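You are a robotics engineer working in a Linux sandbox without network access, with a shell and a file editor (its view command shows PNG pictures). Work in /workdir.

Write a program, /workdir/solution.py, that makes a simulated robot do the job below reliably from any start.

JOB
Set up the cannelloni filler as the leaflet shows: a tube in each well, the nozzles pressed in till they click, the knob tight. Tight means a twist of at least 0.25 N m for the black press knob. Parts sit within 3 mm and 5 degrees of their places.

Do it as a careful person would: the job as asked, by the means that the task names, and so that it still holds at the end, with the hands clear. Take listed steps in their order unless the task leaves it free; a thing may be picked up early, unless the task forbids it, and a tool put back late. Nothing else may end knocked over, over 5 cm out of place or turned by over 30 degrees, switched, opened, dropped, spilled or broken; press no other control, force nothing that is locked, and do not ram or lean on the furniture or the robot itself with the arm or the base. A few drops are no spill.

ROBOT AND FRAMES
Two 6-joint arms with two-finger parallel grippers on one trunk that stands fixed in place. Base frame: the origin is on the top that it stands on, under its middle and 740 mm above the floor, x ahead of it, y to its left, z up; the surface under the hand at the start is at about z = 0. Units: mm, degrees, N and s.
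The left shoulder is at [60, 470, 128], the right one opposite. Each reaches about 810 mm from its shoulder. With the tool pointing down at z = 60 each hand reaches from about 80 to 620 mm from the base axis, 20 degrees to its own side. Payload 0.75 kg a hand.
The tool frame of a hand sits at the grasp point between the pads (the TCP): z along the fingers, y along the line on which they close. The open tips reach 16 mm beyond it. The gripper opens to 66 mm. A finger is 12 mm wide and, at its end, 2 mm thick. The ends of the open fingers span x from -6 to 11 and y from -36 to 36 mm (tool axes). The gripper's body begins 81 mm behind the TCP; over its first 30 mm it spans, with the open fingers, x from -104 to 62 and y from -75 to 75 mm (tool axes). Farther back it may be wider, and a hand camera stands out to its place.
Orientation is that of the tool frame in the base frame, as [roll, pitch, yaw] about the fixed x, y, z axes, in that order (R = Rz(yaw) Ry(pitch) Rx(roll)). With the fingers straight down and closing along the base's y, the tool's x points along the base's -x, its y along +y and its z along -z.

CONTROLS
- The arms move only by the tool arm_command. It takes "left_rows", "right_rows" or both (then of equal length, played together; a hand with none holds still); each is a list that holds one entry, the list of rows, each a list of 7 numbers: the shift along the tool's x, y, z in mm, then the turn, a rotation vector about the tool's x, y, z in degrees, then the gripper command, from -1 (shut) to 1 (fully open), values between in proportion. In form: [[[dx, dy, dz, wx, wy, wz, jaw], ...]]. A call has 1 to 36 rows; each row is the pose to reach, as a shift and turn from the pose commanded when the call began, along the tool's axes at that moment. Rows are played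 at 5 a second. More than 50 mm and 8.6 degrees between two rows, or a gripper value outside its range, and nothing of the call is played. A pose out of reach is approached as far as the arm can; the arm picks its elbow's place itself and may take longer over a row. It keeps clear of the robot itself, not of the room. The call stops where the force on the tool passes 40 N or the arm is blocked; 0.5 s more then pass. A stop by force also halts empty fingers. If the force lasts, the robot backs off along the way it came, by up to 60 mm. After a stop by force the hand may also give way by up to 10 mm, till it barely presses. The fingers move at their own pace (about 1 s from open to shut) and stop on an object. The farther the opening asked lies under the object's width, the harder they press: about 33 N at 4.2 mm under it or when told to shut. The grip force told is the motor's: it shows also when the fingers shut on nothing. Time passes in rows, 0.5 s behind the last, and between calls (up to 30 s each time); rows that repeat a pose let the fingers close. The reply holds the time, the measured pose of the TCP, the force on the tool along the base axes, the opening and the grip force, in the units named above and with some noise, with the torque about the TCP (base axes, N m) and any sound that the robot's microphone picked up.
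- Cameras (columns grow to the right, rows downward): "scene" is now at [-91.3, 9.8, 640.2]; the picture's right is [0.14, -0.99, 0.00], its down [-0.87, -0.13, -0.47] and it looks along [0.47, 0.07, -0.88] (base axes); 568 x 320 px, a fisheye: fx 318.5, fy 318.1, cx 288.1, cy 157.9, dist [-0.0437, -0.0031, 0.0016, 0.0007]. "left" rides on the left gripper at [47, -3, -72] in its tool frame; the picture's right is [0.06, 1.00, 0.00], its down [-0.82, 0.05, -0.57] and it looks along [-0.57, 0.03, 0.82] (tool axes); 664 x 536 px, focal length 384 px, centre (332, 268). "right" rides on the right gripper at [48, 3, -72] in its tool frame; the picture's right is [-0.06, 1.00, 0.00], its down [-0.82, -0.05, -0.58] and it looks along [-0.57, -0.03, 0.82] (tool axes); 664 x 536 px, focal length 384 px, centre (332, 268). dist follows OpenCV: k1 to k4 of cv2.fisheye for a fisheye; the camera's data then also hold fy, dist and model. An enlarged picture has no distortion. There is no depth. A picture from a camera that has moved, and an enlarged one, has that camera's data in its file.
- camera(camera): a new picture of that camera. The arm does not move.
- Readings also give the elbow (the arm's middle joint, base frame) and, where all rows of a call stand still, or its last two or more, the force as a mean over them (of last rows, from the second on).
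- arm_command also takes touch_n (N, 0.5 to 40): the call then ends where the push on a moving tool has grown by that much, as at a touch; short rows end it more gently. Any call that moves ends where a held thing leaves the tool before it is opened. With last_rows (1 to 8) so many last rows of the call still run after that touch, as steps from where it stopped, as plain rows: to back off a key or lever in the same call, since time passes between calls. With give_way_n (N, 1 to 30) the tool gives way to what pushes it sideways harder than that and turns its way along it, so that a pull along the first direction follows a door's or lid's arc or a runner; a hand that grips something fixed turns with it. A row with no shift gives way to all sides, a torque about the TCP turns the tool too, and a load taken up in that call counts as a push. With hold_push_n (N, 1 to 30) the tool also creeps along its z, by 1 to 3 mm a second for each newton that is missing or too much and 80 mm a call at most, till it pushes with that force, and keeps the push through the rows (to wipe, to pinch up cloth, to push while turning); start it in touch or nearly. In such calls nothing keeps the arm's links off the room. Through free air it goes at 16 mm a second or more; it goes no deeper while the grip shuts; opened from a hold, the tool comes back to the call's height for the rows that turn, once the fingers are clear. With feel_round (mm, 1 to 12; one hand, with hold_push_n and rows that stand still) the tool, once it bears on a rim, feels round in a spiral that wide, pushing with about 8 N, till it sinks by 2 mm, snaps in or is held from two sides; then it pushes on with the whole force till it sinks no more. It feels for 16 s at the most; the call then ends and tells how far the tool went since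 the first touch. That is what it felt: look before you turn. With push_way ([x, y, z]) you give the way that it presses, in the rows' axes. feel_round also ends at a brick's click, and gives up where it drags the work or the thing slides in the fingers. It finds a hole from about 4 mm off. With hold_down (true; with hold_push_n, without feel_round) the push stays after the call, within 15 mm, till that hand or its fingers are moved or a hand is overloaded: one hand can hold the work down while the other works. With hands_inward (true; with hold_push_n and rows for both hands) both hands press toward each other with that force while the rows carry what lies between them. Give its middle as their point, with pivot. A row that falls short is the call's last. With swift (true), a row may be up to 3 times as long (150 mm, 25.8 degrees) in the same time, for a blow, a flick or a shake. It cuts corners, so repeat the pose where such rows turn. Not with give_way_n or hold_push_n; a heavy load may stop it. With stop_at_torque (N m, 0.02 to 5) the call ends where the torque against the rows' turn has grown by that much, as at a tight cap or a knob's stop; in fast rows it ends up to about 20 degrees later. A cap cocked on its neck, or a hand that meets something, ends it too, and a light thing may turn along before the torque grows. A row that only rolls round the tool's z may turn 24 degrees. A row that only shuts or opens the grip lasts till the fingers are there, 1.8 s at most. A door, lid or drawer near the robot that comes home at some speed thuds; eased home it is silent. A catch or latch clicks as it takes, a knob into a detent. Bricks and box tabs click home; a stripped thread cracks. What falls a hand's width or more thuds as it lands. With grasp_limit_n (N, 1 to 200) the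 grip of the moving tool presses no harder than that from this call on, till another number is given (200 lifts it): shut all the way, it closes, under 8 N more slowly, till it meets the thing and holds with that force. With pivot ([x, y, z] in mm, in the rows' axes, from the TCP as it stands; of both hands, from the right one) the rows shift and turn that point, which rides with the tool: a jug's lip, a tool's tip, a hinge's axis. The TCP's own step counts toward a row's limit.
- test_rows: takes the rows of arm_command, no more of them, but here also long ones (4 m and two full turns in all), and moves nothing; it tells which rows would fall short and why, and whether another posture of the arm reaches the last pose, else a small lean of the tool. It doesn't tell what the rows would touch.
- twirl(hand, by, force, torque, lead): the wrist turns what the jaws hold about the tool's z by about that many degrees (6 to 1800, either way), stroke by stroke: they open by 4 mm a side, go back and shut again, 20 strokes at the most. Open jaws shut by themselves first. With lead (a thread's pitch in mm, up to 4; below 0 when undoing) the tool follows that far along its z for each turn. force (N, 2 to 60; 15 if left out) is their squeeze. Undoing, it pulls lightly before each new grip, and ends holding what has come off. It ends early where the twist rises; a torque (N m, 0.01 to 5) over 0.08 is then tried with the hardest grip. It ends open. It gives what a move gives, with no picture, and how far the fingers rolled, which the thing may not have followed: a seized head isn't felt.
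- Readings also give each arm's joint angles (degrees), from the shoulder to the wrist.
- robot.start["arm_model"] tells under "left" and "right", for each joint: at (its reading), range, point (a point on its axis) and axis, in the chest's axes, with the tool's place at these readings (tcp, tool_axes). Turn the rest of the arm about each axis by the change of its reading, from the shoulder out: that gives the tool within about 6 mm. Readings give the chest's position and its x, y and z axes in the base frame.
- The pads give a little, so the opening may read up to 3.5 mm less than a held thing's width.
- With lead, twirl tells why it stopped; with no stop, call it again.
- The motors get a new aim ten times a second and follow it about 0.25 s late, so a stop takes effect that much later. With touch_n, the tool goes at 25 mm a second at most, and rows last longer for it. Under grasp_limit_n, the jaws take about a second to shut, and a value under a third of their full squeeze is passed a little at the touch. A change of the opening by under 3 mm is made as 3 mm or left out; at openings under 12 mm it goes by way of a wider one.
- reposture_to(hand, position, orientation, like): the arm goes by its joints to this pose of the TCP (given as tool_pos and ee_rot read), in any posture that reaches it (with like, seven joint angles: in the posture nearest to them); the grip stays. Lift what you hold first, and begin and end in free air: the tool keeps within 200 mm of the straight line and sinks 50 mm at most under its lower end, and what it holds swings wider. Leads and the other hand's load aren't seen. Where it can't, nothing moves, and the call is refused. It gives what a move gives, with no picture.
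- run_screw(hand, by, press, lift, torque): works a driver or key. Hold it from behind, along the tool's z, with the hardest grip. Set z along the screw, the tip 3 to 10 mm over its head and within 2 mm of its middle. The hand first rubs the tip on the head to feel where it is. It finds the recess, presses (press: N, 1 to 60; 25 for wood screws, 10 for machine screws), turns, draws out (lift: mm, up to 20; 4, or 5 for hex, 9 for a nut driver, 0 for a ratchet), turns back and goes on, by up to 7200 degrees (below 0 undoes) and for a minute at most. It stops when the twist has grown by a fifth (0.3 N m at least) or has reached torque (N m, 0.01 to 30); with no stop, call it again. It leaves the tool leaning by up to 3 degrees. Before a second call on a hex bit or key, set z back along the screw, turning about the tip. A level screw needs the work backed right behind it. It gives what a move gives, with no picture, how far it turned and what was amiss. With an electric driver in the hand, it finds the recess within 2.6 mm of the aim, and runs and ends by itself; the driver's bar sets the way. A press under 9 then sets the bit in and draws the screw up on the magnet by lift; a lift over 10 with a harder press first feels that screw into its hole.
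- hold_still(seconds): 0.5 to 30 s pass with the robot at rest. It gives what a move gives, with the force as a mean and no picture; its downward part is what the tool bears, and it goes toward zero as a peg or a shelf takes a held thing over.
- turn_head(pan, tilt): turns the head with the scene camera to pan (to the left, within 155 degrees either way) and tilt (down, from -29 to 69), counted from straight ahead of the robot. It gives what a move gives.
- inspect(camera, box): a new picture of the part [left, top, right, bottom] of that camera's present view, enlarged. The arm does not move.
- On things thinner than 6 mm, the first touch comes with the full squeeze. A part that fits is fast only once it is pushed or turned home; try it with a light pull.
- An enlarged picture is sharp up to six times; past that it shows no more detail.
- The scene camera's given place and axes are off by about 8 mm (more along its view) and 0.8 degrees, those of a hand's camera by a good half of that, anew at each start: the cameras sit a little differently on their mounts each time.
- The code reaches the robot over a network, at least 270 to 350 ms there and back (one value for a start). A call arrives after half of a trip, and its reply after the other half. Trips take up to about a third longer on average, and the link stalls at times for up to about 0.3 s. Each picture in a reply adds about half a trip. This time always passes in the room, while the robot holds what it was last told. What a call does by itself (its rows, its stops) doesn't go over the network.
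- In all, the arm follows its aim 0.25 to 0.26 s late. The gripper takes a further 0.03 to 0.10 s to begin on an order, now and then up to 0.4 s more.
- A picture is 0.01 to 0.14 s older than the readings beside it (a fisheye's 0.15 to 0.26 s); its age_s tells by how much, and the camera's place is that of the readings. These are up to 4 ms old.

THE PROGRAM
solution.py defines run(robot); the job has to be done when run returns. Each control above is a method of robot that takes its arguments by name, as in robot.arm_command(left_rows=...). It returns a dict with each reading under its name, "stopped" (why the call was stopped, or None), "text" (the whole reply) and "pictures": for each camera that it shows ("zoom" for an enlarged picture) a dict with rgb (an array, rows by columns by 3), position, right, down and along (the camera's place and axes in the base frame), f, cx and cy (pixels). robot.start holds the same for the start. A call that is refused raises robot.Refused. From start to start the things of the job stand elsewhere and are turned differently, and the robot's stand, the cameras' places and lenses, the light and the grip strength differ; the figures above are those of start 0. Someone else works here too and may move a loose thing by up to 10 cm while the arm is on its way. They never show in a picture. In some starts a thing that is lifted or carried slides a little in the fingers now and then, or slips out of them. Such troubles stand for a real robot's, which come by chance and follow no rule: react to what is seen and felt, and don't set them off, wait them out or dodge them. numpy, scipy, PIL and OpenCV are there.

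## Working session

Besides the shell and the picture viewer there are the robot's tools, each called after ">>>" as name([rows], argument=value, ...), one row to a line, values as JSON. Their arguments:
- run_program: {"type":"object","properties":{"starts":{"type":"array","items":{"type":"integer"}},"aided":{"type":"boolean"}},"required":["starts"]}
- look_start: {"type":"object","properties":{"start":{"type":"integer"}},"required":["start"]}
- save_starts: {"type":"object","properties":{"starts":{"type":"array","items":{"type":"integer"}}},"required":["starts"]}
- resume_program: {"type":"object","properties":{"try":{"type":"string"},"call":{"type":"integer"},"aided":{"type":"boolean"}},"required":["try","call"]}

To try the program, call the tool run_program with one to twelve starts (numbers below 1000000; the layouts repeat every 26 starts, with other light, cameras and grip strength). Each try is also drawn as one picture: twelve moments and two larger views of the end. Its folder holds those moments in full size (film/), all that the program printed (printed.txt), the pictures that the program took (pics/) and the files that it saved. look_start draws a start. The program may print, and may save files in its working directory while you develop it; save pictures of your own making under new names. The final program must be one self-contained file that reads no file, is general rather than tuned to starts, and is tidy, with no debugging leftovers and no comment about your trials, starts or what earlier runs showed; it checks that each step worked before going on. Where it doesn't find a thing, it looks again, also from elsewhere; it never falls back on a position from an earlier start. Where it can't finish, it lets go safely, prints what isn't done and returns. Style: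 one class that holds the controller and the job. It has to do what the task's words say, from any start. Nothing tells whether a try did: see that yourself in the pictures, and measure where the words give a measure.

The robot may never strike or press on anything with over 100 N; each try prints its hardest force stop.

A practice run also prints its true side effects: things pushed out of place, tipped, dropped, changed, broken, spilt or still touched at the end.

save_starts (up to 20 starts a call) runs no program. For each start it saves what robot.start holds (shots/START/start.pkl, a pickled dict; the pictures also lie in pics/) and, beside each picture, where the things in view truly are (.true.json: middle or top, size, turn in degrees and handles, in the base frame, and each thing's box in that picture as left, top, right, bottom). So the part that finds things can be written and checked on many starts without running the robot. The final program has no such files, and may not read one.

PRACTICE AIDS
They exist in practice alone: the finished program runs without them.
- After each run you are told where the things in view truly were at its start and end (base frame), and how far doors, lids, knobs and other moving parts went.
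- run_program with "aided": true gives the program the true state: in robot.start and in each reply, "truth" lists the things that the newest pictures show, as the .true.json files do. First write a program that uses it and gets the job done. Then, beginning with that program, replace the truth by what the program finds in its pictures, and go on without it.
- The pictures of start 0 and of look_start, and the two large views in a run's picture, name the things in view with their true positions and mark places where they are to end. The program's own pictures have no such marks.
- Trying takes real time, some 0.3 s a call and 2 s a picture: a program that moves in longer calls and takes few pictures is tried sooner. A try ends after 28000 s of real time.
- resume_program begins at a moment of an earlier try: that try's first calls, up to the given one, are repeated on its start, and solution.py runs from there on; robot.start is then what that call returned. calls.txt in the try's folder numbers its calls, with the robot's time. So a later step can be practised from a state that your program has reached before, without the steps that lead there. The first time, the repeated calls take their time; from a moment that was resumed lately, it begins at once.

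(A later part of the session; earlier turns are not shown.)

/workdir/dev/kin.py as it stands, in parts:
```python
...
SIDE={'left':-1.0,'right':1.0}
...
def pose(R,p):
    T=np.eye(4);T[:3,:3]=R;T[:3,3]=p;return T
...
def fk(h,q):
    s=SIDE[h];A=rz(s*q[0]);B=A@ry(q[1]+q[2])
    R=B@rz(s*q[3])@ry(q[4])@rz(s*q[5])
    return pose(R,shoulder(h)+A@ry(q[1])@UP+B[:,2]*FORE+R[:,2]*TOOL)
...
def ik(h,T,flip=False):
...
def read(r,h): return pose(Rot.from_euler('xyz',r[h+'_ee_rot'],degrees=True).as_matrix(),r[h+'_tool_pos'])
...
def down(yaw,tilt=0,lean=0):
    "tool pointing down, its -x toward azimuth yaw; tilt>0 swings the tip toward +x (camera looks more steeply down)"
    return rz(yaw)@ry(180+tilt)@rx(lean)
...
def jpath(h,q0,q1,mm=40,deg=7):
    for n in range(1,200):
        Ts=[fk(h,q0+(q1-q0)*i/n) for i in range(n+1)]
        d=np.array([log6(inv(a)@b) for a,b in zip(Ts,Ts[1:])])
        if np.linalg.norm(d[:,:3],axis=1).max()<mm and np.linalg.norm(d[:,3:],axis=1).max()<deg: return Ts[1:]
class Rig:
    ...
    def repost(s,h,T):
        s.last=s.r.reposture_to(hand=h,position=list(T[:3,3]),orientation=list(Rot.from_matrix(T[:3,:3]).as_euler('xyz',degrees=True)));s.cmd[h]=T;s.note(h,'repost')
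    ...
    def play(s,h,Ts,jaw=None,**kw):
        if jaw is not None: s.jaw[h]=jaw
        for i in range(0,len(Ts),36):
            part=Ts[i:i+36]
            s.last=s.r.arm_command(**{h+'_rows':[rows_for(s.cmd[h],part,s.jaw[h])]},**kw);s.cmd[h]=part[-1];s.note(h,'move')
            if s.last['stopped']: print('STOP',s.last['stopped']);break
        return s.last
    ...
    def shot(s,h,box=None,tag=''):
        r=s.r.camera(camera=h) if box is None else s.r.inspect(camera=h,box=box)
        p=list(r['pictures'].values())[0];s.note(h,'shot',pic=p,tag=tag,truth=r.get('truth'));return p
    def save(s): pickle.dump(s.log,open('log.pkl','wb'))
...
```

```bash
cd /workdir/dev; cat kin.py util.py geo.py
```

```text
import numpy as np, pickle
from scipy.spatial.transform import Rotation as Rot
SIDE={'left':-1.0,'right':1.0}
LIM=np.array([[-175,175],[-104,70],[2,178],[-175,175],[-105,126],[-175,175]],float)
def rx(a): return Rot.from_euler('x',a,degrees=True).as_matrix()
def ry(a):
    a=np.radians(a);c,s=np.cos(a),np.sin(a);return np.array([[c,0,s],[0,1,0],[-s,0,c]])
def rz(a):
    a=np.radians(a);c,s=np.cos(a),np.sin(a);return np.array([[c,-s,0],[s,c,0],[0,0,1]])
def pose(R,p):
    T=np.eye(4);T[:3,:3]=R;T[:3,3]=p;return T
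def inv(T): return pose(T[:3,:3].T,-T[:3,:3].T@T[:3,3])
def exp6(v): return pose(Rot.from_rotvec(v[3:],degrees=True).as_matrix(),v[:3])
def log6(T): return np.r_[T[:3,3],Rot.from_matrix(T[:3,:3]).as_rotvec(degrees=True)]
UP=np.array([59.55,0,300.]);FORE=300.;TOOL=199.7
def shoulder(h): return np.array([60,-470*SIDE[h],128.2])
def fk(h,q):
    s=SIDE[h];A=rz(s*q[0]);B=A@ry(q[1]+q[2])
    R=B@rz(s*q[3])@ry(q[4])@rz(s*q[5])
    return pose(R,shoulder(h)+A@ry(q[1])@UP+B[:,2]*FORE+R[:,2]*TOOL)
def wrap(a): return (a+180)%360-180
def ik(h,T,flip=False):
    s=SIDE[h];w=T[:3,3]-T[:3,2]*TOOL-shoulder(h)
    yaw=np.degrees(np.arctan2(w[1],w[0]));r=np.hypot(w[0],w[1]);d=np.linalg.norm(w);L=np.linalg.norm(UP)
    c=(d*d-L*L-FORE**2)/(2*L*FORE)
    if abs(c)>1: return None
    e=np.arccos(c);a=np.arctan2(r,w[2])-np.arctan2(FORE*np.sin(e),L+FORE*c);off=np.arctan2(UP[0],UP[2])
    q2=np.degrees(a-off);q3=np.degrees(e+off)
    M=(rz(yaw)@ry(q2+q3)).T@T[:3,:3]
    k=-1 if flip else 1
    q5=k*np.degrees(np.arccos(np.clip(M[2,2],-1,1)))
    q4=np.degrees(np.arctan2(k*M[1,2],k*M[0,2]));q6=np.degrees(np.arctan2(k*M[2,1],-k*M[2,0]))
    return np.array([s*yaw,q2,q3,s*q4,q5,s*q6])
def read(r,h): return pose(Rot.from_euler('xyz',r[h+'_ee_rot'],degrees=True).as_matrix(),r[h+'_tool_pos'])
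def readq(r,h): return np.array(r[h+'_joint angles'])[[0,1,3,4,5,6]]
def cam(p): return pose(np.c_[p['right'],p['down'],p['along']],p['position'])
def down(yaw,tilt=0,lean=0):
    "tool pointing down, its -x toward azimuth yaw; tilt>0 swings the tip toward +x (camera looks more steeply down)"
    return rz(yaw)@ry(180+tilt)@rx(lean)
def rows_for(Tc,Ts,jaw):
    return [[*map(float,log6(inv(Tc)@T)),float(jaw)] for T in Ts]
def jpath(h,q0,q1,mm=40,deg=7):
    for n in range(1,200):
        Ts=[fk(h,q0+(q1-q0)*i/n) for i in range(n+1)]
        d=np.array([log6(inv(a)@b) for a,b in zip(Ts,Ts[1:])])
        if np.linalg.norm(d[:,:3],axis=1).max()<mm and np.linalg.norm(d[:,3:],axis=1).max()<deg: return Ts[1:]
class Rig:
    def __init__(s,robot):
        s.r=robot;s.last=robot.start;s.cmd={};s.jaw={'left':1,'right':1};s.log=[]
    def repost(s,h,T):
        s.last=s.r.reposture_to(hand=h,position=list(T[:3,3]),orientation=list(Rot.from_matrix(T[:3,:3]).as_euler('xyz',degrees=True)));s.cmd[h]=T;s.note(h,'repost')
    def note(s,h,k,**kw): s.log.append(dict(h=h,kind=k,cmd=s.cmd.get(h),r={a:b for a,b in s.last.items() if a!='pictures'},**kw))
    def play(s,h,Ts,jaw=None,**kw):
        if jaw is not None: s.jaw[h]=jaw
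        for i in range(0,len(Ts),36):
            part=Ts[i:i+36]
            s.last=s.r.arm_command(**{h+'_rows':[rows_for(s.cmd[h],part,s.jaw[h])]},**kw);s.cmd[h]=part[-1];s.note(h,'move')
            if s.last['stopped']: print('STOP',s.last['stopped']);break
        return s.last
    def goto(s,h,T,hold=1,**kw):
        q=ik(h,T)
        if q is None or (q<LIM[:,0]+3).any() or (q>LIM[:,1]-3).any(): return False
        Ts=jpath(h,ik(h,s.cmd[h]),q)
        s.play(h,Ts+[T]*hold,**kw);return True
    def shot(s,h,box=None,tag=''):
        r=s.r.camera(camera=h) if box is None else s.r.inspect(camera=h,box=box)
        p=list(r['pictures'].values())[0];s.note(h,'shot',pic=p,tag=tag,truth=r.get('truth'));return p
    def save(s): pickle.dump(s.log,open('log.pkl','wb'))
CAM={'left':exp6(np.array([47.2,-2.3,-70.5,-28.15,-26.45,83.65])),'right':exp6(np.array([47.1,3.7,-71.8,-26.9,-28.55,90.2]))}
def proj(T,p,P):
    c=(np.asarray(P)-T[:3,3])@T[:3,:3]
    return c[...,:2]/c[...,2:]*p['f']+[p['cx'],p['cy']]
def aim(h,P,dist,R,v=-0.3):
    ray=R@CAM[h][:3,:3]@np.array([0,v,1]);ray/=np.linalg.norm(ray)
    return pose(R,np.asarray(P)-ray*dist-R@CAM[h][:3,3])
def boxat(g,h,P,rad):
    T=read(g.last,h)@CAM[h];u=proj(T,dict(f=384.1,cx=332,cy=268),P);r=384*rad/np.linalg.norm(T[:3,3]-P)
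    return [int(max(0,u[0]-r*1.24)),int(max(0,u[1]-r)),int(min(664,u[0]+r*1.24)),int(min(536,u[1]+r))]
import numpy as np, cv2, pickle, glob, json
from PIL import Image
np.set_printoptions(precision=2,suppress=True,linewidth=200)
def sheet(ims,cols,name,scale=1.0):
    ims=[cv2.resize(i,None,fx=scale,fy=scale,interpolation=cv2.INTER_AREA if scale<1 else cv2.INTER_CUBIC) if scale!=1 else i for i in ims]
    H=max(i.shape[0] for i in ims);W=max(i.shape[1] for i in ims)
    rows=(len(ims)+cols-1)//cols
    out=np.zeros((H*rows,W*cols,3),np.uint8)
    for k,i in enumerate(ims):
        if i.ndim==2: i=np.dstack([i]*3)
        out[k//cols*H:k//cols*H+i.shape[0],k%cols*W:k%cols*W+i.shape[1]]=i
    Image.fromarray(out).save('/workdir/v/'+name+'.png')
def load(run): return pickle.load(open(glob.glob(f'/workdir/runs/{run:03d}_*')[0]+'/log.pkl','rb'))
from kin import *; from util import *
from scipy.ndimage import map_coordinates
def ring_pts(cx,cy,z,r,n):
    a=(np.arange(n)+.5)*2*np.pi/n
    return np.c_[cx+r*np.cos(a),cy+r*np.sin(a),np.full(n,z)],np.c_[-np.sin(a),np.cos(a),0*a]
def side_pts(cx,cy,z0,r0,z1,r1,eye,n):
    k=(r1-r0)/(z1-z0);d=np.hypot(eye[0]-cx,eye[1]-cy);c=(r0+k*(eye[2]-z0))/d
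    c=np.clip(c,-1,1)
    P=[];D=[]
    for s in(-1,1):
        a=np.arctan2(eye[1]-cy,eye[0]-cx)+s*np.arccos(c);e=np.array([np.cos(a),np.sin(a),0])
        A=[cx,cy,z0]+r0*e;B=[cx,cy,z1]+r1*e;t=((np.arange(n)+.5)/n)[:,None]
        P.append(A+t*(B-A));D.append(np.tile((B-A)/np.linalg.norm(B-A)*s,(n,1)))
    return np.vstack(P),np.vstack(D)
def hidden(P,eye,solids,eps=.3):
    D=eye-P;h=np.zeros(len(P),bool)
    for cx,cy,ri,ro,z0,z1 in solids:
        dz=np.where(abs(D[:,2])<1e-6,1e-6,D[:,2]);a=(z0+eps-P[:,2])/dz;b=(z1-eps-P[:,2])/dz
        t0=np.maximum(np.minimum(a,b),0);t1=np.minimum(np.maximum(a,b),1)
        Q=P[:,:2]-[cx,cy];E=D[:,:2];tm=np.clip(-(Q*E).sum(1)/((E*E).sum(1)+1e-9),t0,t1)
        r=lambda t:np.linalg.norm(Q+t[:,None]*E,axis=1)
        h|=(t1>t0)&(r(tm)<ro-eps)&(np.maximum(r(t0),r(t1))>ri+eps)
    return h
def outline(m,eye):
    P=[];D=[]
    for r in m['rings']:
        p,d=ring_pts(*r);P.append(p);D.append(d)
    for s in m.get('sides',[]):
        p,d=side_pts(*s[:6],eye,s[6]);P.append(p);D.append(d)
    g=np.concatenate([np.full(len(p),i) for i,p in enumerate(P)])
    return np.vstack(P),np.vstack(D),g
def px(p,T,P):
    c=P@T[:3,:3].T+T[:3,3];return c[:,:2]/c[:,2:]*p['f']+[p['cx']-.5,p['cy']-.5]
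def edges(img,u,n,K):
    s=np.arange(-K-1,K+1.01,.5);t=np.c_[-n[:,1],n[:,0]]
    acc=0
    for k in(-1.5,0,1.5):
        X=(u[:,None]+s[None,:,None]*n[:,None]+k*t[:,None]).astype(np.float32)
        acc=acc+cv2.remap(img,X[...,0],X[...,1],cv2.INTER_LINEAR,borderMode=cv2.BORDER_REPLICATE)/3
    g=np.linalg.norm(acc[:,2:]-acc[:,:-2],axis=2);s=s[1:-1]
    pk=(g[:,1:-1]>=g[:,2:])&(g[:,1:-1]>g[:,:-2])
    sc=np.where(pk,np.minimum(g[:,1:-1],25)*np.exp(-.5*(s[1:-1]/(K*.8))**2),0);i=sc.argmax(1)+1;j=np.arange(len(u))
    a,b,c=g[j,i-1],g[j,i],g[j,i+1];off=s[i]+.25*(a-c)/np.minimum(a-2*b+c,-1e-6)
    return off,np.where(sc.max(1)>0,b,0)
def prep(p,s=.8): return cv2.GaussianBlur(p['rgb'].astype(np.float32),(0,0),s)
def meas(p,img,m,T,K):
    eye=inv(T)[:3,3];P,D,g=outline(m,eye);u=px(p,T,P);t=px(p,T,P+.1*D)-u;t/=np.linalg.norm(t,axis=1)[:,None];n=np.c_[t[:,1],-t[:,0]]
    H,W=img.shape[:2];ok=~hidden(P,eye,m['solids'])&(u[:,0]>3)&(u[:,1]>3)&(u[:,0]<W-4)&(u[:,1]<H-4)
    off,st=edges(img,u,n,K);ok&=st>4
    return u,n,off,ok,g
def coarse(p,m,T,R=40,img=None):
    img=prep(p,1.2) if img is None else img
    gx=cv2.Sobel(img,cv2.CV_32F,1,0)/8;gy=cv2.Sobel(img,cv2.CV_32F,0,1)/8
    A=(gx*gx-gy*gy).sum(2);B=2*(gx*gy).sum(2);M=(gx*gx+gy*gy).sum(2)+30
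    A/=M;B/=M
    eye=inv(T)[:3,3];P,D,g=outline(m,eye);ok=~hidden(P,eye,m['solids']);P=P[ok];D=D[ok]
    best=(-1e9,)
    for sc in(.95,.975,1,1.025,1.05):
        T1=T.copy();T1[:3,3]*=sc
        u=px(p,T1,P);t=px(p,T1,P+.1*D)-u;a=np.arctan2(t[:,0],-t[:,1])*2
        Ap=np.pad(A,2*R);Bp=np.pad(B,2*R);S=np.zeros((2*R+1,2*R+1),np.float32)
        for (x,y),c,s in zip(np.round(u).astype(int)+R,np.cos(a),np.sin(a)):
            if x<0 or y<0 or x+2*R+1>Ap.shape[1] or y+2*R+1>Ap.shape[0]: continue
            S+=c*Ap[y:y+2*R+1,x:x+2*R+1]+s*Bp[y:y+2*R+1,x:x+2*R+1]
        y,x=np.unravel_index(S.argmax(),S.shape)
        if S.max()>best[0]:
            c=T1[:3,:3]@P.mean(0)+T1[:3,3];c2=c+np.array([x-R,y-R,0])*c[2]/p['f']
            rv=np.cross(c,c2)/np.linalg.norm(c)/np.linalg.norm(c2)
            best=(S.max(),pose(Rot.from_rotvec(rv).as_matrix(),[0,0,0])@T1)
    return best[1],best[0]/len(P)
def bundle(pics,mf,par,Ts,sig,psig=(30,30,30,6,6,6),Ks=(6,5,4,3,3,2,2,2)):
    "mf(par)->model; free geometry with prior sig"
    par=np.array(par,float);p0=par.copy();Ts=[T.copy() for T in Ts];T0=[T.copy() for T in Ts];imgs=[prep(p) for p in pics];k=len(par)
    for K in Ks:
        N=k+6*len(pics);H=np.zeros((N,N));b=np.zeros(N);st=[]
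        H[:k,:k]+=np.diag(1/np.square(sig));b[:k]+=(p0-par)/np.square(sig)
        for i,(p,img) in enumerate(zip(pics,imgs)):
            m=mf(par);u,n,off,ok,g=meas(p,img,m,Ts[i],K);eye=inv(Ts[i])[:3,3];P=outline(m,eye)[0]
            J=np.zeros((len(u),N))
            for j in range(k):
                q=par.copy();q[j]+=.01;J[:,j]=((px(p,Ts[i],outline(mf(q),eye)[0])-u)*n).sum(1)/.01
            for j in range(6):
                J[:,k+6*i+j]=((px(p,Ts[i]@exp6(np.eye(6)[j]*.01),P)-u)*n).sum(1)/.01
            w=ok*np.clip(1-(off/(K*1.0))**2,0,1)**2
            H+=J.T@(J*w[:,None]);b+=J.T@(w*off);s=slice(k+6*i,k+6*i+6)
            H[s,s]+=np.diag(1/np.square(psig));b[s]+=log6(inv(Ts[i])@T0[i])/np.square(psig)
            st.append((int(ok.sum()),round(float((abs(off[ok])<1).mean()),2)))
        d=np.linalg.solve(H,b);par+=d[:k]
        Ts=[T@exp6(d[k+6*i:k+6*i+6]) for i,T in enumerate(Ts)]
    return par,Ts,st
def draw(p,m,T,K=2,z=1):
    im=cv2.resize(p['rgb'],None,fx=z,fy=z,interpolation=cv2.INTER_CUBIC);eye=inv(T)[:3,3]
    u,n,off,ok,g=meas(p,prep(p),m,T,K);vis=~hidden(outline(m,eye)[0],eye,m['solids'])
    for a,o,k,v in zip(u,off,ok,vis):
        if v: cv2.circle(im,tuple(np.round((a+.5)*z-.5).astype(int)),1,(0,255,0) if k and abs(o)<1 else (255,0,255),-1)
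    return im
def six(R): return [(R*np.cos(k*np.pi/3),R*np.sin(k*np.pi/3)) for k in range(6)]
def best_yaw(p,m,Tf,yaws,R=50):
    c=[coarse(p,m,Tf(y),R) for y in yaws];return max(c,key=lambda x:x[1])
```

```bash
cd /workdir/dev; cat calib.py fitk.py fing.py fish.py
```

```text
from geo import *
def base(v=None):
    ri,ro,zw,rp,zp,rp2,zp2=16.4,19.6,28.1,87.9,12.3,89.75,9.6
    return dict(rings=[(x,y,zw,r,30) for x,y in six(50) for r in(ri,ro)]+[(0,0,zp,rp,90),(0,0,0,rp2,90),(0,0,zp2,rp2,90)],
      sides=[(x,y,zp+5,ro,zw,ro,3) for x,y in six(50)],
      solids=[(x,y,ri,ro,zp,zw) for x,y in six(50)]+[(0,0,0,rp2,0,zp2),(0,0,0,rp,0,zp),(0,0,0,8,0,149),(0,0,0,5,0,197)])
def views(run,B,yaws):
    out=[];L=load(run);prev={}
    for i,e in enumerate(L):
        if e['kind']=='shot' and e['tag']=='base':
            p=e['pic'];mv=[x for x in L[:i] if x['kind']!='shot' and x['h']==e['h']]
            T,s=best_yaw(p,base(),lambda y:inv(cam(p))@pose(rz(y),B),yaws,50)
            _,Ts,st=bundle([p],base,[],[T],[],Ks=(8,6,6,5,4,4,3,3,2,2,2,2))
            h=e['h'];q=ik(h,read(e['r'],h));qc=ik(h,e['cmd']);qp=ik(h,mv[-2]['cmd'])
            out.append(dict(h=h,q=q,qc=qc,dq=qc-qp,T=Ts[0],st=st[0],s=s))
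    return out
if __name__=='__main__':
    V=views(5,[325,0,0],range(21,40,2));pickle.dump(V,open('v5.pkl','wb'));print([v['st'][1] for v in V])
from geo import *
from scipy.optimize import least_squares
def lever(h,q):
    "gravity levers (m) about each joint for a few masses"
    s=SIDE[h];A=rz(s*q[0]);B=A@ry(q[1]+q[2]);C=B@rz(s*q[3]);R=C@ry(q[4])@rz(s*q[5])
    el=A@ry(q[1])@UP;w=el+B[:,2]*FORE;g=np.array([0,0,-1.])
    ms=[(0.8,el*.6,1),(0.7,el+B[:,2]*150,2),(0.8,w+R@np.array([0,0,90]),5)]
    ax=[(np.array([0,0,s]),0*el),(A[:,1],0*el),(A[:,1],el),(s*B[:,2],w),(C[:,1],w),(s*R[:,2],w)]
    return np.array([sum(m*9.81e-3*np.cross(p-o,g)@a for m,p,j in ms if j>=i) for i,(a,o) in enumerate(ax)])
def fit(V,h,use,show=False):
    V=[v for v in V if v['h']==h and v['st'][1]>.5]
    for v in V: v['tau']=lever(h,v['q'])
    def res(x,full=False):
        W=pose(rz(x[2]),[x[0],x[1],0])@exp6(np.r_[0,0,x[33:36],0]);C=CAM[h]@exp6(x[3:9]);r=[]
        for v in V:
            q=v['q']+x[9:15]+x[15:21]*v['tau']+x[21:27]*np.sign(v['dq'])+x[27:33]*np.tanh(v['tau']/.05)
            r.append(log6(inv(W)@fk(h,q)@C@v['T']))
        r=np.array(r)
        if full: return r
        sg=np.r_[1e3,1e3,1e3,[5]*3,[.5]*3,[2]*6,[2 if 'c' in use else 1e-4]*6,[1 if 'b' in use else 1e-4]*6,[1 if 'g' in use else 1e-4]*6,[5 if 'z' in use else 1e-4],[1 if 'z' in use else 1e-4]*2]
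        return np.r_[(r/[.3,.3,.6,.15,.15,.1]).ravel(),(x-x0)/sg]
    x0=np.zeros(36);x0[:3]=[325,0,30]
    x=least_squares(res,x0,x_scale=1).x;r=res(x,True)
    print(h,use,len(V),'rms',np.sqrt((r**2).mean(0)));print('   W',x[:3],x[33:],'cam',x[3:9],'off',x[9:15]);print('   comp',x[15:21],'dirlash',x[21:27],'gravlash',x[27:33])
    if show:
        for v,a in zip(V,r): print('    ',np.round(v['q']),v['tau'],a)
if __name__=='__main__':
    V=pickle.load(open('v5.pkl','rb'))
    for h in SIDE:
        for use in('','c','cb','cg','cbg','cbgz'): fit(V,h,use)
from geo import *
import geo
from scipy.optimize import least_squares
S={e['tag']:e for e in load(6) if e['kind']=='shot'}
def fpts(v,w):
    V=np.array(v).reshape(-1,3);P=[];D=[]
    for s in(-1,1):
        Q=V*[1,s,1]+[0,s*w/2,0]
        for (a,b,n,t0,t1) in((1,0,24,.03,1),(2,3,8,.12,.88),(3,4,24,.03,1)):
            t=np.linspace(t0,t1,n)[:,None];P.append(Q[a]+t*(Q[b]-Q[a]));D.append(np.tile((Q[b]-Q[a])/np.linalg.norm(Q[b]-Q[a]),(n,1)))
    return np.vstack(P),np.vstack(D)
def outl(m,eye):
    P,D=fpts(m['v'],m['w']);return P,D,np.zeros(len(P))
geo.outline=outl
if __name__=='__main__':
    obs={66:[[(0,358),(269,271),(276,274),(283,317),(105,750)],[(930,409),(641,295),(635,297),(624,341),(746,750)]],
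     33.1:[[(30,400),(363,277),(368,280),(370,323),(246,750)],[(860,440),(552,290),(547,290),(540,334),(616,750)]]}
    p=S['jaw1']['pic']
    def res(x):
        V=np.array([[x[6],x[7],-20],x[8:11],x[11:14],x[14:17],[x[17],x[18],-20]]);T=inv(CAM['left']@exp6(x[:6]));r=[]
        for w,o in obs.items():
            for s,pts in zip((-1,1),o):
                u=px(p,T,V*[1,s,1]+[0,s*w/2,0]);pts=(np.array(pts)+.5)/1.4-.5
                r+=list((u[1:4]-pts[1:4]).ravel())
                for a,b in((0,1),(4,3)):
                    d=u[a]-u[b];d/=np.linalg.norm(d);e=pts[a]-u[b];r.append(d[0]*e[1]-d[1]*e[0])
        return np.r_[r,x[:6]/[3,3,3,.45,.45,.45],(x[13]-16)*3,(x[14]+6)*3]
    o=least_squares(res,np.r_[np.zeros(6),22,20,6,2,16,6,0,16,-6,0,16,-22,2]);x=o.x;print(x,o.fun)
    v=np.array([[x[6],x[7],-20],x[8:11],x[11:14],x[14:17],[x[17],x[18],-20]]).ravel()
    pics=[];ws=[];Ts=[];hs=[]
    for k,w in(('jaw1',66),('jaw0.5',49.5),('jaw0',33.05),('jaw-0.5',16.5)):
        pics.append(S[k]['pic']);ws.append(S[k]['r']['left_grip_width']);Ts.append(inv(CAM['left']@exp6(x[:6])));hs.append('left')
    for s in range(13):
        d=pickle.load(open(f'/workdir/shots/{s}/start.pkl','rb'))
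        for h in SIDE:
            p=d['pictures'][h];m=dict(v=v,w=66,solids=[]);best=None
            for dz in(-8,-4,0,4,8):
                T0=pose(np.eye(3),[0,0,dz])@inv(CAM[h]);T,sc=coarse(p,m,T0,35)
                c=T[:3,:3]@[0,0,10]+T[:3,3];T0[:3,3]+=c-(T0[:3,:3]@[0,0,10]+T0[:3,3])
                _,T1,st=bundle([p],lambda _:m,[],[T0],[],psig=(5,5,5,.5,.5,.5),Ks=(8,6,4,3,2,2))
                k=st[0][0]*st[0][1]
                if best is None or k>best[0]: best=(k,T1[0])
            if best[0]>85: pics.append(p);ws.append(66);Ts.append(best[1]);hs.append(h)
    print(len(pics))
    # joint refinement: geometry shared, camera per picture (the four jaw pictures share one)
    imgs=[prep(p) for p in pics];idx=[0]*4+list(range(1,len(pics)-3));X=np.array([log6(inv(CAM[h])@inv(T)) for h,T in zip(hs,Ts)])[3:]
    for K in(3,2,2,1.5):
        M=[]
        for p,img,w,h,i in zip(pics,imgs,ws,hs,idx):
            u,n,off,ok,g=meas(p,img,dict(v=v,w=w,solids=[]),inv(CAM[h]@exp6(X[i])),K);M.append((u+n*off[:,None],n,ok&(abs(off)<K)))
        v0=v.copy()
        def res(z):
            r=[]
            for p,w,h,i,(u,n,ok) in zip(pics,ws,hs,idx,M):
                r+=list((((px(p,inv(CAM[h]@exp6(z[15+6*i:21+6*i])),fpts(z[:15],w)[0])-u)*n).sum(1))[ok]/.5)
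            return np.r_[r,(z[15:].reshape(-1,6)/[3,3,3,.45,.45,.45]).ravel(),(z[:15]-v0)/np.array([2,2,.01,2,.3,2,2,.3,2,2,.3,2,2,2,.01])]
        z=least_squares(res,np.r_[v,X.ravel()],loss='soft_l1',max_nfev=8).x;v=z[:15];X=z[15:].reshape(-1,6)
    print(v.reshape(-1,3));print(X.mean(0),X.std(0));print(X[:9]);print([int(m[2].sum()) for m in M])
from calib import *
from scipy.optimize import least_squares
def fproj(p,T,P):
    c=(P-T[:3,3])@T[:3,:3];r=np.hypot(c[:,0],c[:,1]);th=np.arctan2(r,c[:,2]);k=p['dist']
    d=th*(1+k[0]*th**2+k[1]*th**4+k[2]*th**6+k[3]*th**8)
    return np.c_[c[:,0]/r*d*p['f']+p['cx'],c[:,1]/r*d*p['fy']+p['cy']]
def truecam(s):
    d=pickle.load(open(f'/workdir/shots/{s}/start.pkl','rb'));p=d['pictures']['scene']
    th=[t for t in json.load(open(f'/workdir/shots/{s}/pics/000_scene.true.json'))['things'] if 'box' in t and t['tilt']==0 and t['box'][1]>0 and t['box'][3]<319 and t['box'][0]>0 and t['box'][2]<567 and 'piston' not in t['name'] and 'disc' not in t['name']]
    def res(x):
        T=cam(p)@exp6(x);r=[]
        for t in th:
            P=np.vstack([ring_pts(*t['centre'][:2],z,t['size'][0]/2,24)[0] for z in t['foot_top_z']]);u=fproj(p,T,P)
            b=np.array(t['box']);r+=list((u.min(0)+u.max(0))/2-(b[:2]+b[2:])/2)
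        return np.r_[r,x/[8,8,8,.8,.8,.8]*.4]
    o=least_squares(res,np.zeros(6),loss='soft_l1');return p,cam(p)@exp6(o.x),o
if __name__=='__main__':
  ims=[]
  for s in range(13):
    p,T,o=truecam(s)
    xs=np.arange(800,-150,-2.);ys=np.arange(750,-850,-2.)
    P=np.stack(np.broadcast_arrays(xs[:,None],ys[None,:],np.array(0.)),-1).reshape(-1,3);u=fproj(p,T,P).reshape(len(xs),len(ys),2).astype(np.float32)-.5
    ims.append(cv2.remap(p['rgb'],u[...,0],u[...,1],cv2.INTER_LINEAR))
    for x in range(0,800,200): cv2.line(ims[-1],(0,(800-x)//2),(800,(800-x)//2),(255,255,0),1)
    for y in range(-800,800,200): cv2.line(ims[-1],((750-y)//2,0),((750-y)//2,500),(255,255,0),1)
    # rectified pinhole toward the base
    z=np.array([320,0,20.])-T[:3,3];z/=np.linalg.norm(z);x=np.cross(z,[0,0,1]);x/=np.linalg.norm(x);R=np.c_[x,np.cross(z,x),z]
    g=np.stack(np.meshgrid(np.arange(400)-199.5,np.arange(400)-199.5),-1).reshape(-1,2)/800
    u=fproj(p,T,np.c_[g,np.ones(len(g))]@R.T+T[:3,3]).reshape(400,400,2).astype(np.float32)-.5
    q=dict(rgb=cv2.remap(p['rgb'],u[...,0],u[...,1],cv2.INTER_CUBIC),f=800,cx=200,cy=200);C=pose(R,T[:3,3])
    Tb,sc=best_yaw(q,base(),lambda y:inv(C)@pose(rz(y),[320,0,0]),range(0,60,4),70)
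    W=C@Tb;c=W[:3,3]+[0,0,25];c=C[:3,3]+(c-C[:3,3])*(25-C[2,3])/(c[2]-C[2,3])
    print(s,o.x,c[:2],round(log6(W)[5]),round(sc,2),'r left %.0f right %.0f'%(np.hypot(c[0]-60,c[1]-470),np.hypot(c[0]-60,c[1]+470)))
  sheet([ims[i] for i in(0,2,3,7,6,10)],3,'a',.75)
```

View /workdir/v/a.png

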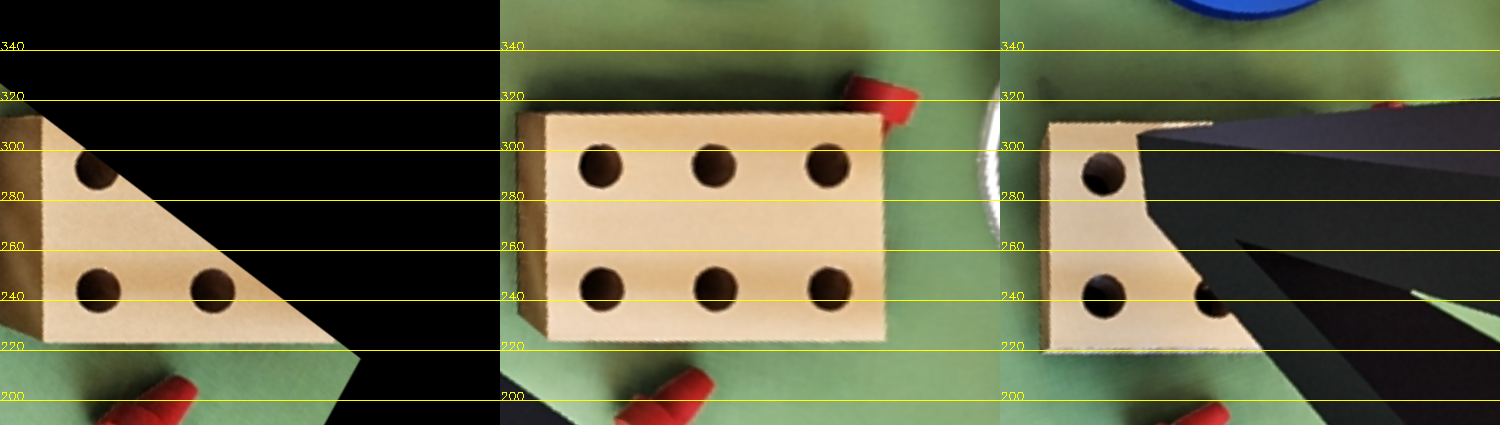

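View /workdir/v/scenes.png

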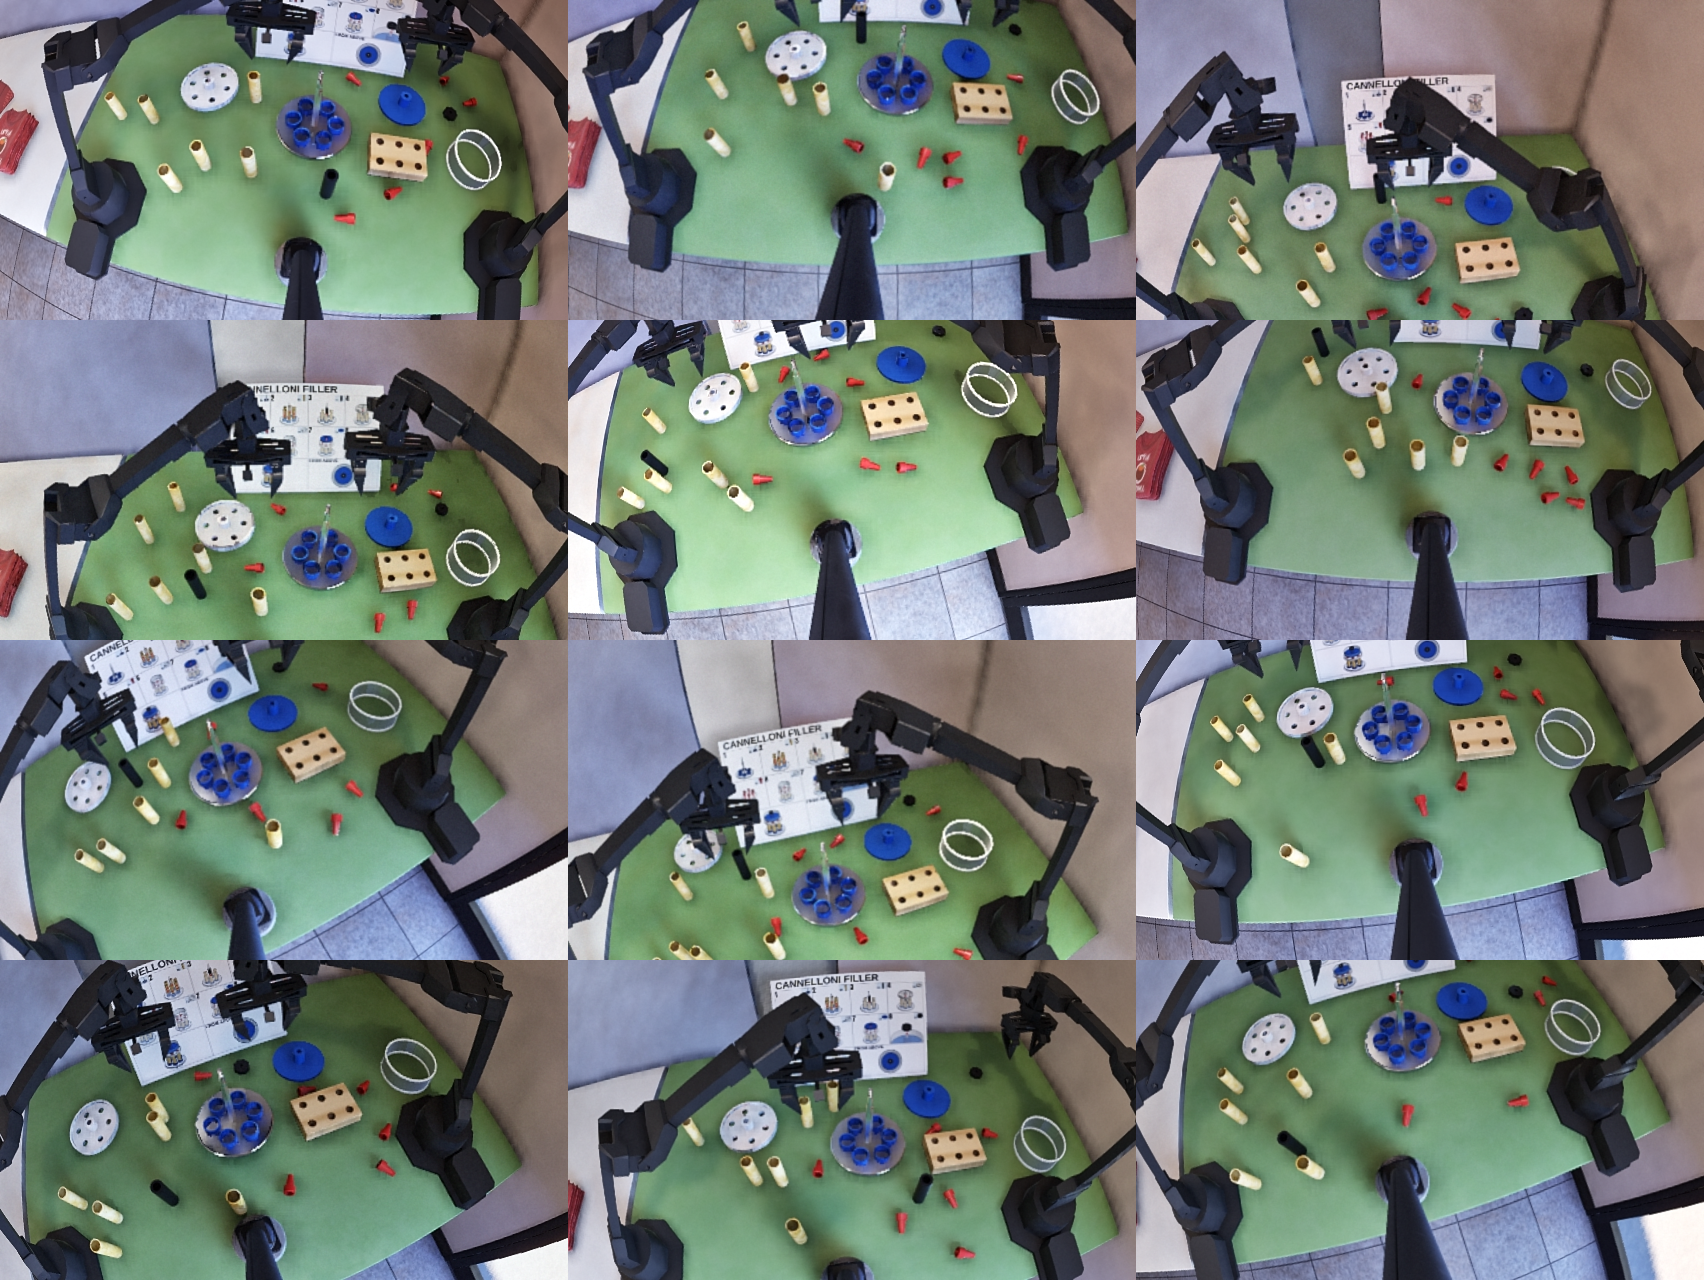

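```bash
cd /workdir; ls runs/*/pics | head -150; cat shots/0/pics/000_scene.true.json; cat runs/006_start0/calls.txt | head -60
```

```text
runs/002_start1/pics:
000_left.json
000_left.png
000_right.json
000_right.png
000_scene.json
000_scene.png

runs/003_start0/pics:
000_left.json
000_left.png
000_right.json
000_right.png
000_scene.json
000_scene.png
004_scene.json
004_scene.png
005_zoom.json
005_zoom.png
006_zoom.json
006_zoom.png
007_zoom.json
007_zoom.png
008_zoom.json
008_zoom.png
009_zoom.json
009_zoom.png
010_zoom.json
010_zoom.png
011_zoom.json
011_zoom.png

runs/004_start0/pics:
000_left.json
000_left.png
000_right.json
000_right.png
000_scene.json
000_scene.png
006_left.json
006_left.png
007_zoom.json
007_zoom.png
008_zoom.json
008_zoom.png
009_zoom.json
009_zoom.png

runs/005_start0/pics:
000_left.json
000_left.png
000_right.json
000_right.png
000_scene.json
000_scene.png
005_zoom.json
005_zoom.png
008_left.json
008_left.png
010_left.json
010_left.png
013_left.json
013_left.png
015_left.json
015_left.png
018_left.json
018_left.png
022_left.json
022_left.png
026_left.json
026_left.png
030_left.json
030_left.png
034_left.json
034_left.png
038_left.json
038_left.png
042_left.json
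042_left.png
044_left.json
044_left.png
047_left.json
047_left.png
049_left.json
049_left.png
053_left.json
053_left.png
057_left.json
057_left.png
059_left.json
059_left.png
063_left.json
063_left.png
067_right.json
067_right.png
069_right.json
069_right.png
072_right.json
072_right.png
074_right.json
074_right.png
076_right.json
076_right.png
079_right.json
079_right.png
083_right.json
083_right.png
085_right.json
085_right.png
088_right.json
088_right.png
090_right.json
090_right.png
092_right.json
092_right.png
094_right.json
094_right.png
097_right.json
097_right.png
099_right.json
099_right.png
103_right.json
103_right.png
105_right.json
105_right.png
109_right.json
109_right.png
111_right.json
111_right.png

runs/006_start0/pics:
000_left.json
000_left.png
000_right.json
000_right.png
000_scene.json
000_scene.png
006_left.json
006_left.png
007_zoom.json
007_zoom.png
011_left.json
011_left.png
012_zoom.json
012_zoom.png
017_left.json
017_left.png
018_zoom.json
018_zoom.png
023_left.json
{"time_s": 0.0, "things": [{"name": "cannelloni tube", "centre": [188.0, 134.0, 45.0], "size": [28.0, 27.0, 90.0], "yaw": 156.0, "tilt": 0, "foot_top_z": [0.0, 90.0], "box": [240, 147, 258, 178]}, {"name": "cannelloni tube", "centre": [390.0, 163.0, 45.0], "size": [28.0, 27.0, 90.0], "yaw": -98.0, "tilt": 0, "foot_top_z": [0.0, 90.0], "box": [248, 71, 262, 103]}, {"name": "cannelloni tube", "centre": [125.0, 296.0, 45.0], "size": [28.0, 27.0, 90.0], "yaw": -52.0, "tilt": 0, "foot_top_z": [0.0, 90.0], "box": [158, 165, 182, 193]}, {"name": "cannelloni tube", "centre": [295.0, 418.0, 45.0], "size": [28.0, 27.0, 90.0], "yaw": -144.0, "tilt": 0, "foot_top_z": [0.0, 90.0], "box": [137, 94, 161, 124]}, {"name": "cannelloni tube", "centre": [296.0, 527.0, 45.0], "size": [28.0, 27.0, 90.0],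 "yaw": 85.0, "tilt": 0, "foot_top_z": [0.0, 90.0], "box": [103, 90, 128, 121]}, {"name": "cannelloni tube", "centre": [188.0, 242.0, 45.0], "size": [28.0, 27.0, 90.0], "yaw": 108.0, "tilt": 0, "foot_top_z": [0.0, 90.0], "box": [189, 140, 212, 170]}, {"name": "black spacer sleeve", "centre": [163.0, -34.0, 48.0], "size": [28.0, 28.0, 96.0], "yaw": 61.0, "tilt": 0, "foot_top_z": [0.0, 96.0], "box": [319, 169, 339, 200]}, {"name": "white nozzle disc", "centre": [412.0, 295.0, 15.0], "size": [156.0, 156.0, 30.0], "yaw": -95.0, "tilt": 0, "foot_top_z": [0.0, 30.0], "box": [180, 61, 239, 112]}, {"name": "clear barrel", "centre": [286.0, -401.0, 28.0], "size": [142.0, 142.0, 55.0], "yaw": 29.0, "tilt": 0, "foot_top_z": [0.0, 55.0], "box": [446, 128, 500, 191]}, {"name": "blue piston", "centre": [435.0, -215.0, 20.0], "size": [132.0, 132.0, 40.0], "yaw": -89.0, "tilt": 0, "foot_top_z": [0.0, 40.0], "box": [377, 82, 426, 126]}, {"name": "red nozzle", "centre": [108.0, -78.0, 10.0], "size": [24.0, 24.0, 43.0], "yaw": 87.0, "tilt": 77, "foot_top_z": [-6.0, 27.0], "box": [334, 213, 356, 226]}, {"name": "red nozzle", "centre": [486.0, -81.0, 10.0], "size": [24.0, 24.0, 43.0], "yaw": -120.0, "tilt": 77, "foot_top_z": [-6.0, 27.0], "box": [345, 72, 362, 87]}, {"name": "red nozzle", "centre": [483.0, -431.0, 10.0], "size": [24.0, 24.0, 43.0], "yaw": 107.0, "tilt": 77, "foot_top_z": [-6.0, 27.0], "box": [462, 96, 477, 107]}, {"name": "red nozzle", "centre": [554.0, -361.0, 10.0], "size": [24.0, 24.0, 43.0], "yaw": -42.0, "tilt": 77, "foot_top_z": [-6.0, 27.0], "box": [438, 76, 451, 87]}, {"name": "red nozzle", "centre": [303.0, -271.0, 10.0], "size": [24.0, 24.0, 43.0], "yaw": -156.0, "tilt": 77, "foot_top_z": [-8.0, 29.0], "box": [425, 139, 433, 155]}, {"name": "red nozzle", "centre":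 [181.0, -185.0, 10.0], "size": [24.0, 24.0, 43.0], "yaw": -56.0, "tilt": 77, "foot_top_z": [-6.0, 27.0], "box": [384, 186, 403, 200]}]}1 1.8 s reposture_to
2 3.6 s reposture_to
3 4.9 s arm_command
4 7.3 s arm_command
5 7.7 s camera
6 8.2 s inspect
7 11.6 s arm_command
8 13.5 s arm_command
9 13.9 s camera
10 14.4 s inspect
11 16.2 s arm_command
12 18.5 s arm_command
13 20.4 s arm_command
14 20.7 s camera
15 21.2 s inspect
16 23.1 s arm_command
17 25.3 s arm_command
18 27.0 s arm_command
19 27.4 s camera
20 27.9 s inspect
21 28.4 s inspect
22 30.3 s arm_command
23 31.6 s arm_command
24 32.0 s inspect
25 36.1 s arm_command
26 37.4 s arm_command
27 40.5 s arm_command
28 42.6 s arm_command
29 43.1 s camera
30 43.6 s inspect
31 45.5 s arm_command
32 48.6 s arm_command
33 50.3 s arm_command
34 50.6 s camera
35 51.1 s inspect
36 52.8 s arm_command
37 54.8 s arm_command
38 57.1 s arm_command
39 57.7 s camera
40 58.2 s inspect
41 60.4 s arm_command
42 62.9 s arm_command
43 65.3 s arm_command
44 65.6 s camera
45 66.2 s inspect
46 68.4 s arm_command
47 73.4 s arm_command
48 75.6 s arm_command
49 76.0 s camera
50 76.6 s inspect
51 79.0 s arm_command
52 81.2 s arm_command
53 83.1 s arm_command
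54 83.4 s camera
55 84.0 s inspect
56 86.1 s arm_command
57 90.0 s arm_command
58 91.5 s arm_command
59 91.8 s camera
60 93.7 s arm_command
```

```bash
cd /workdir; cat > solution.py <<'E'
import sys; sys.path.insert(0,'/workdir/dev')
from kin import *
def run(robot):
    g=Rig(robot)
    for h in SIDE:
        g.cmd[h]=read(robot.start,h);q=ik(h,g.cmd[h]);print(h,np.round(q),np.round(g.cmd[h][:3,3]))
        up=q+[0,-18,0,0,0,0];park=ik(h,pose(down(0),[380,-420*SIDE[h],300]))
        g.play(h,jpath(h,q,up)+jpath(h,up,park));g.repost(h,fk(h,park))
    robot.turn_head(pan=0,tilt=62)
    g.shot('scene',tag='all')
    for c in(160,284,408): g.shot('scene',[c-130,30,c+130,290],tag='zoom')
    g.save()
E
```

```text
(no output)
```

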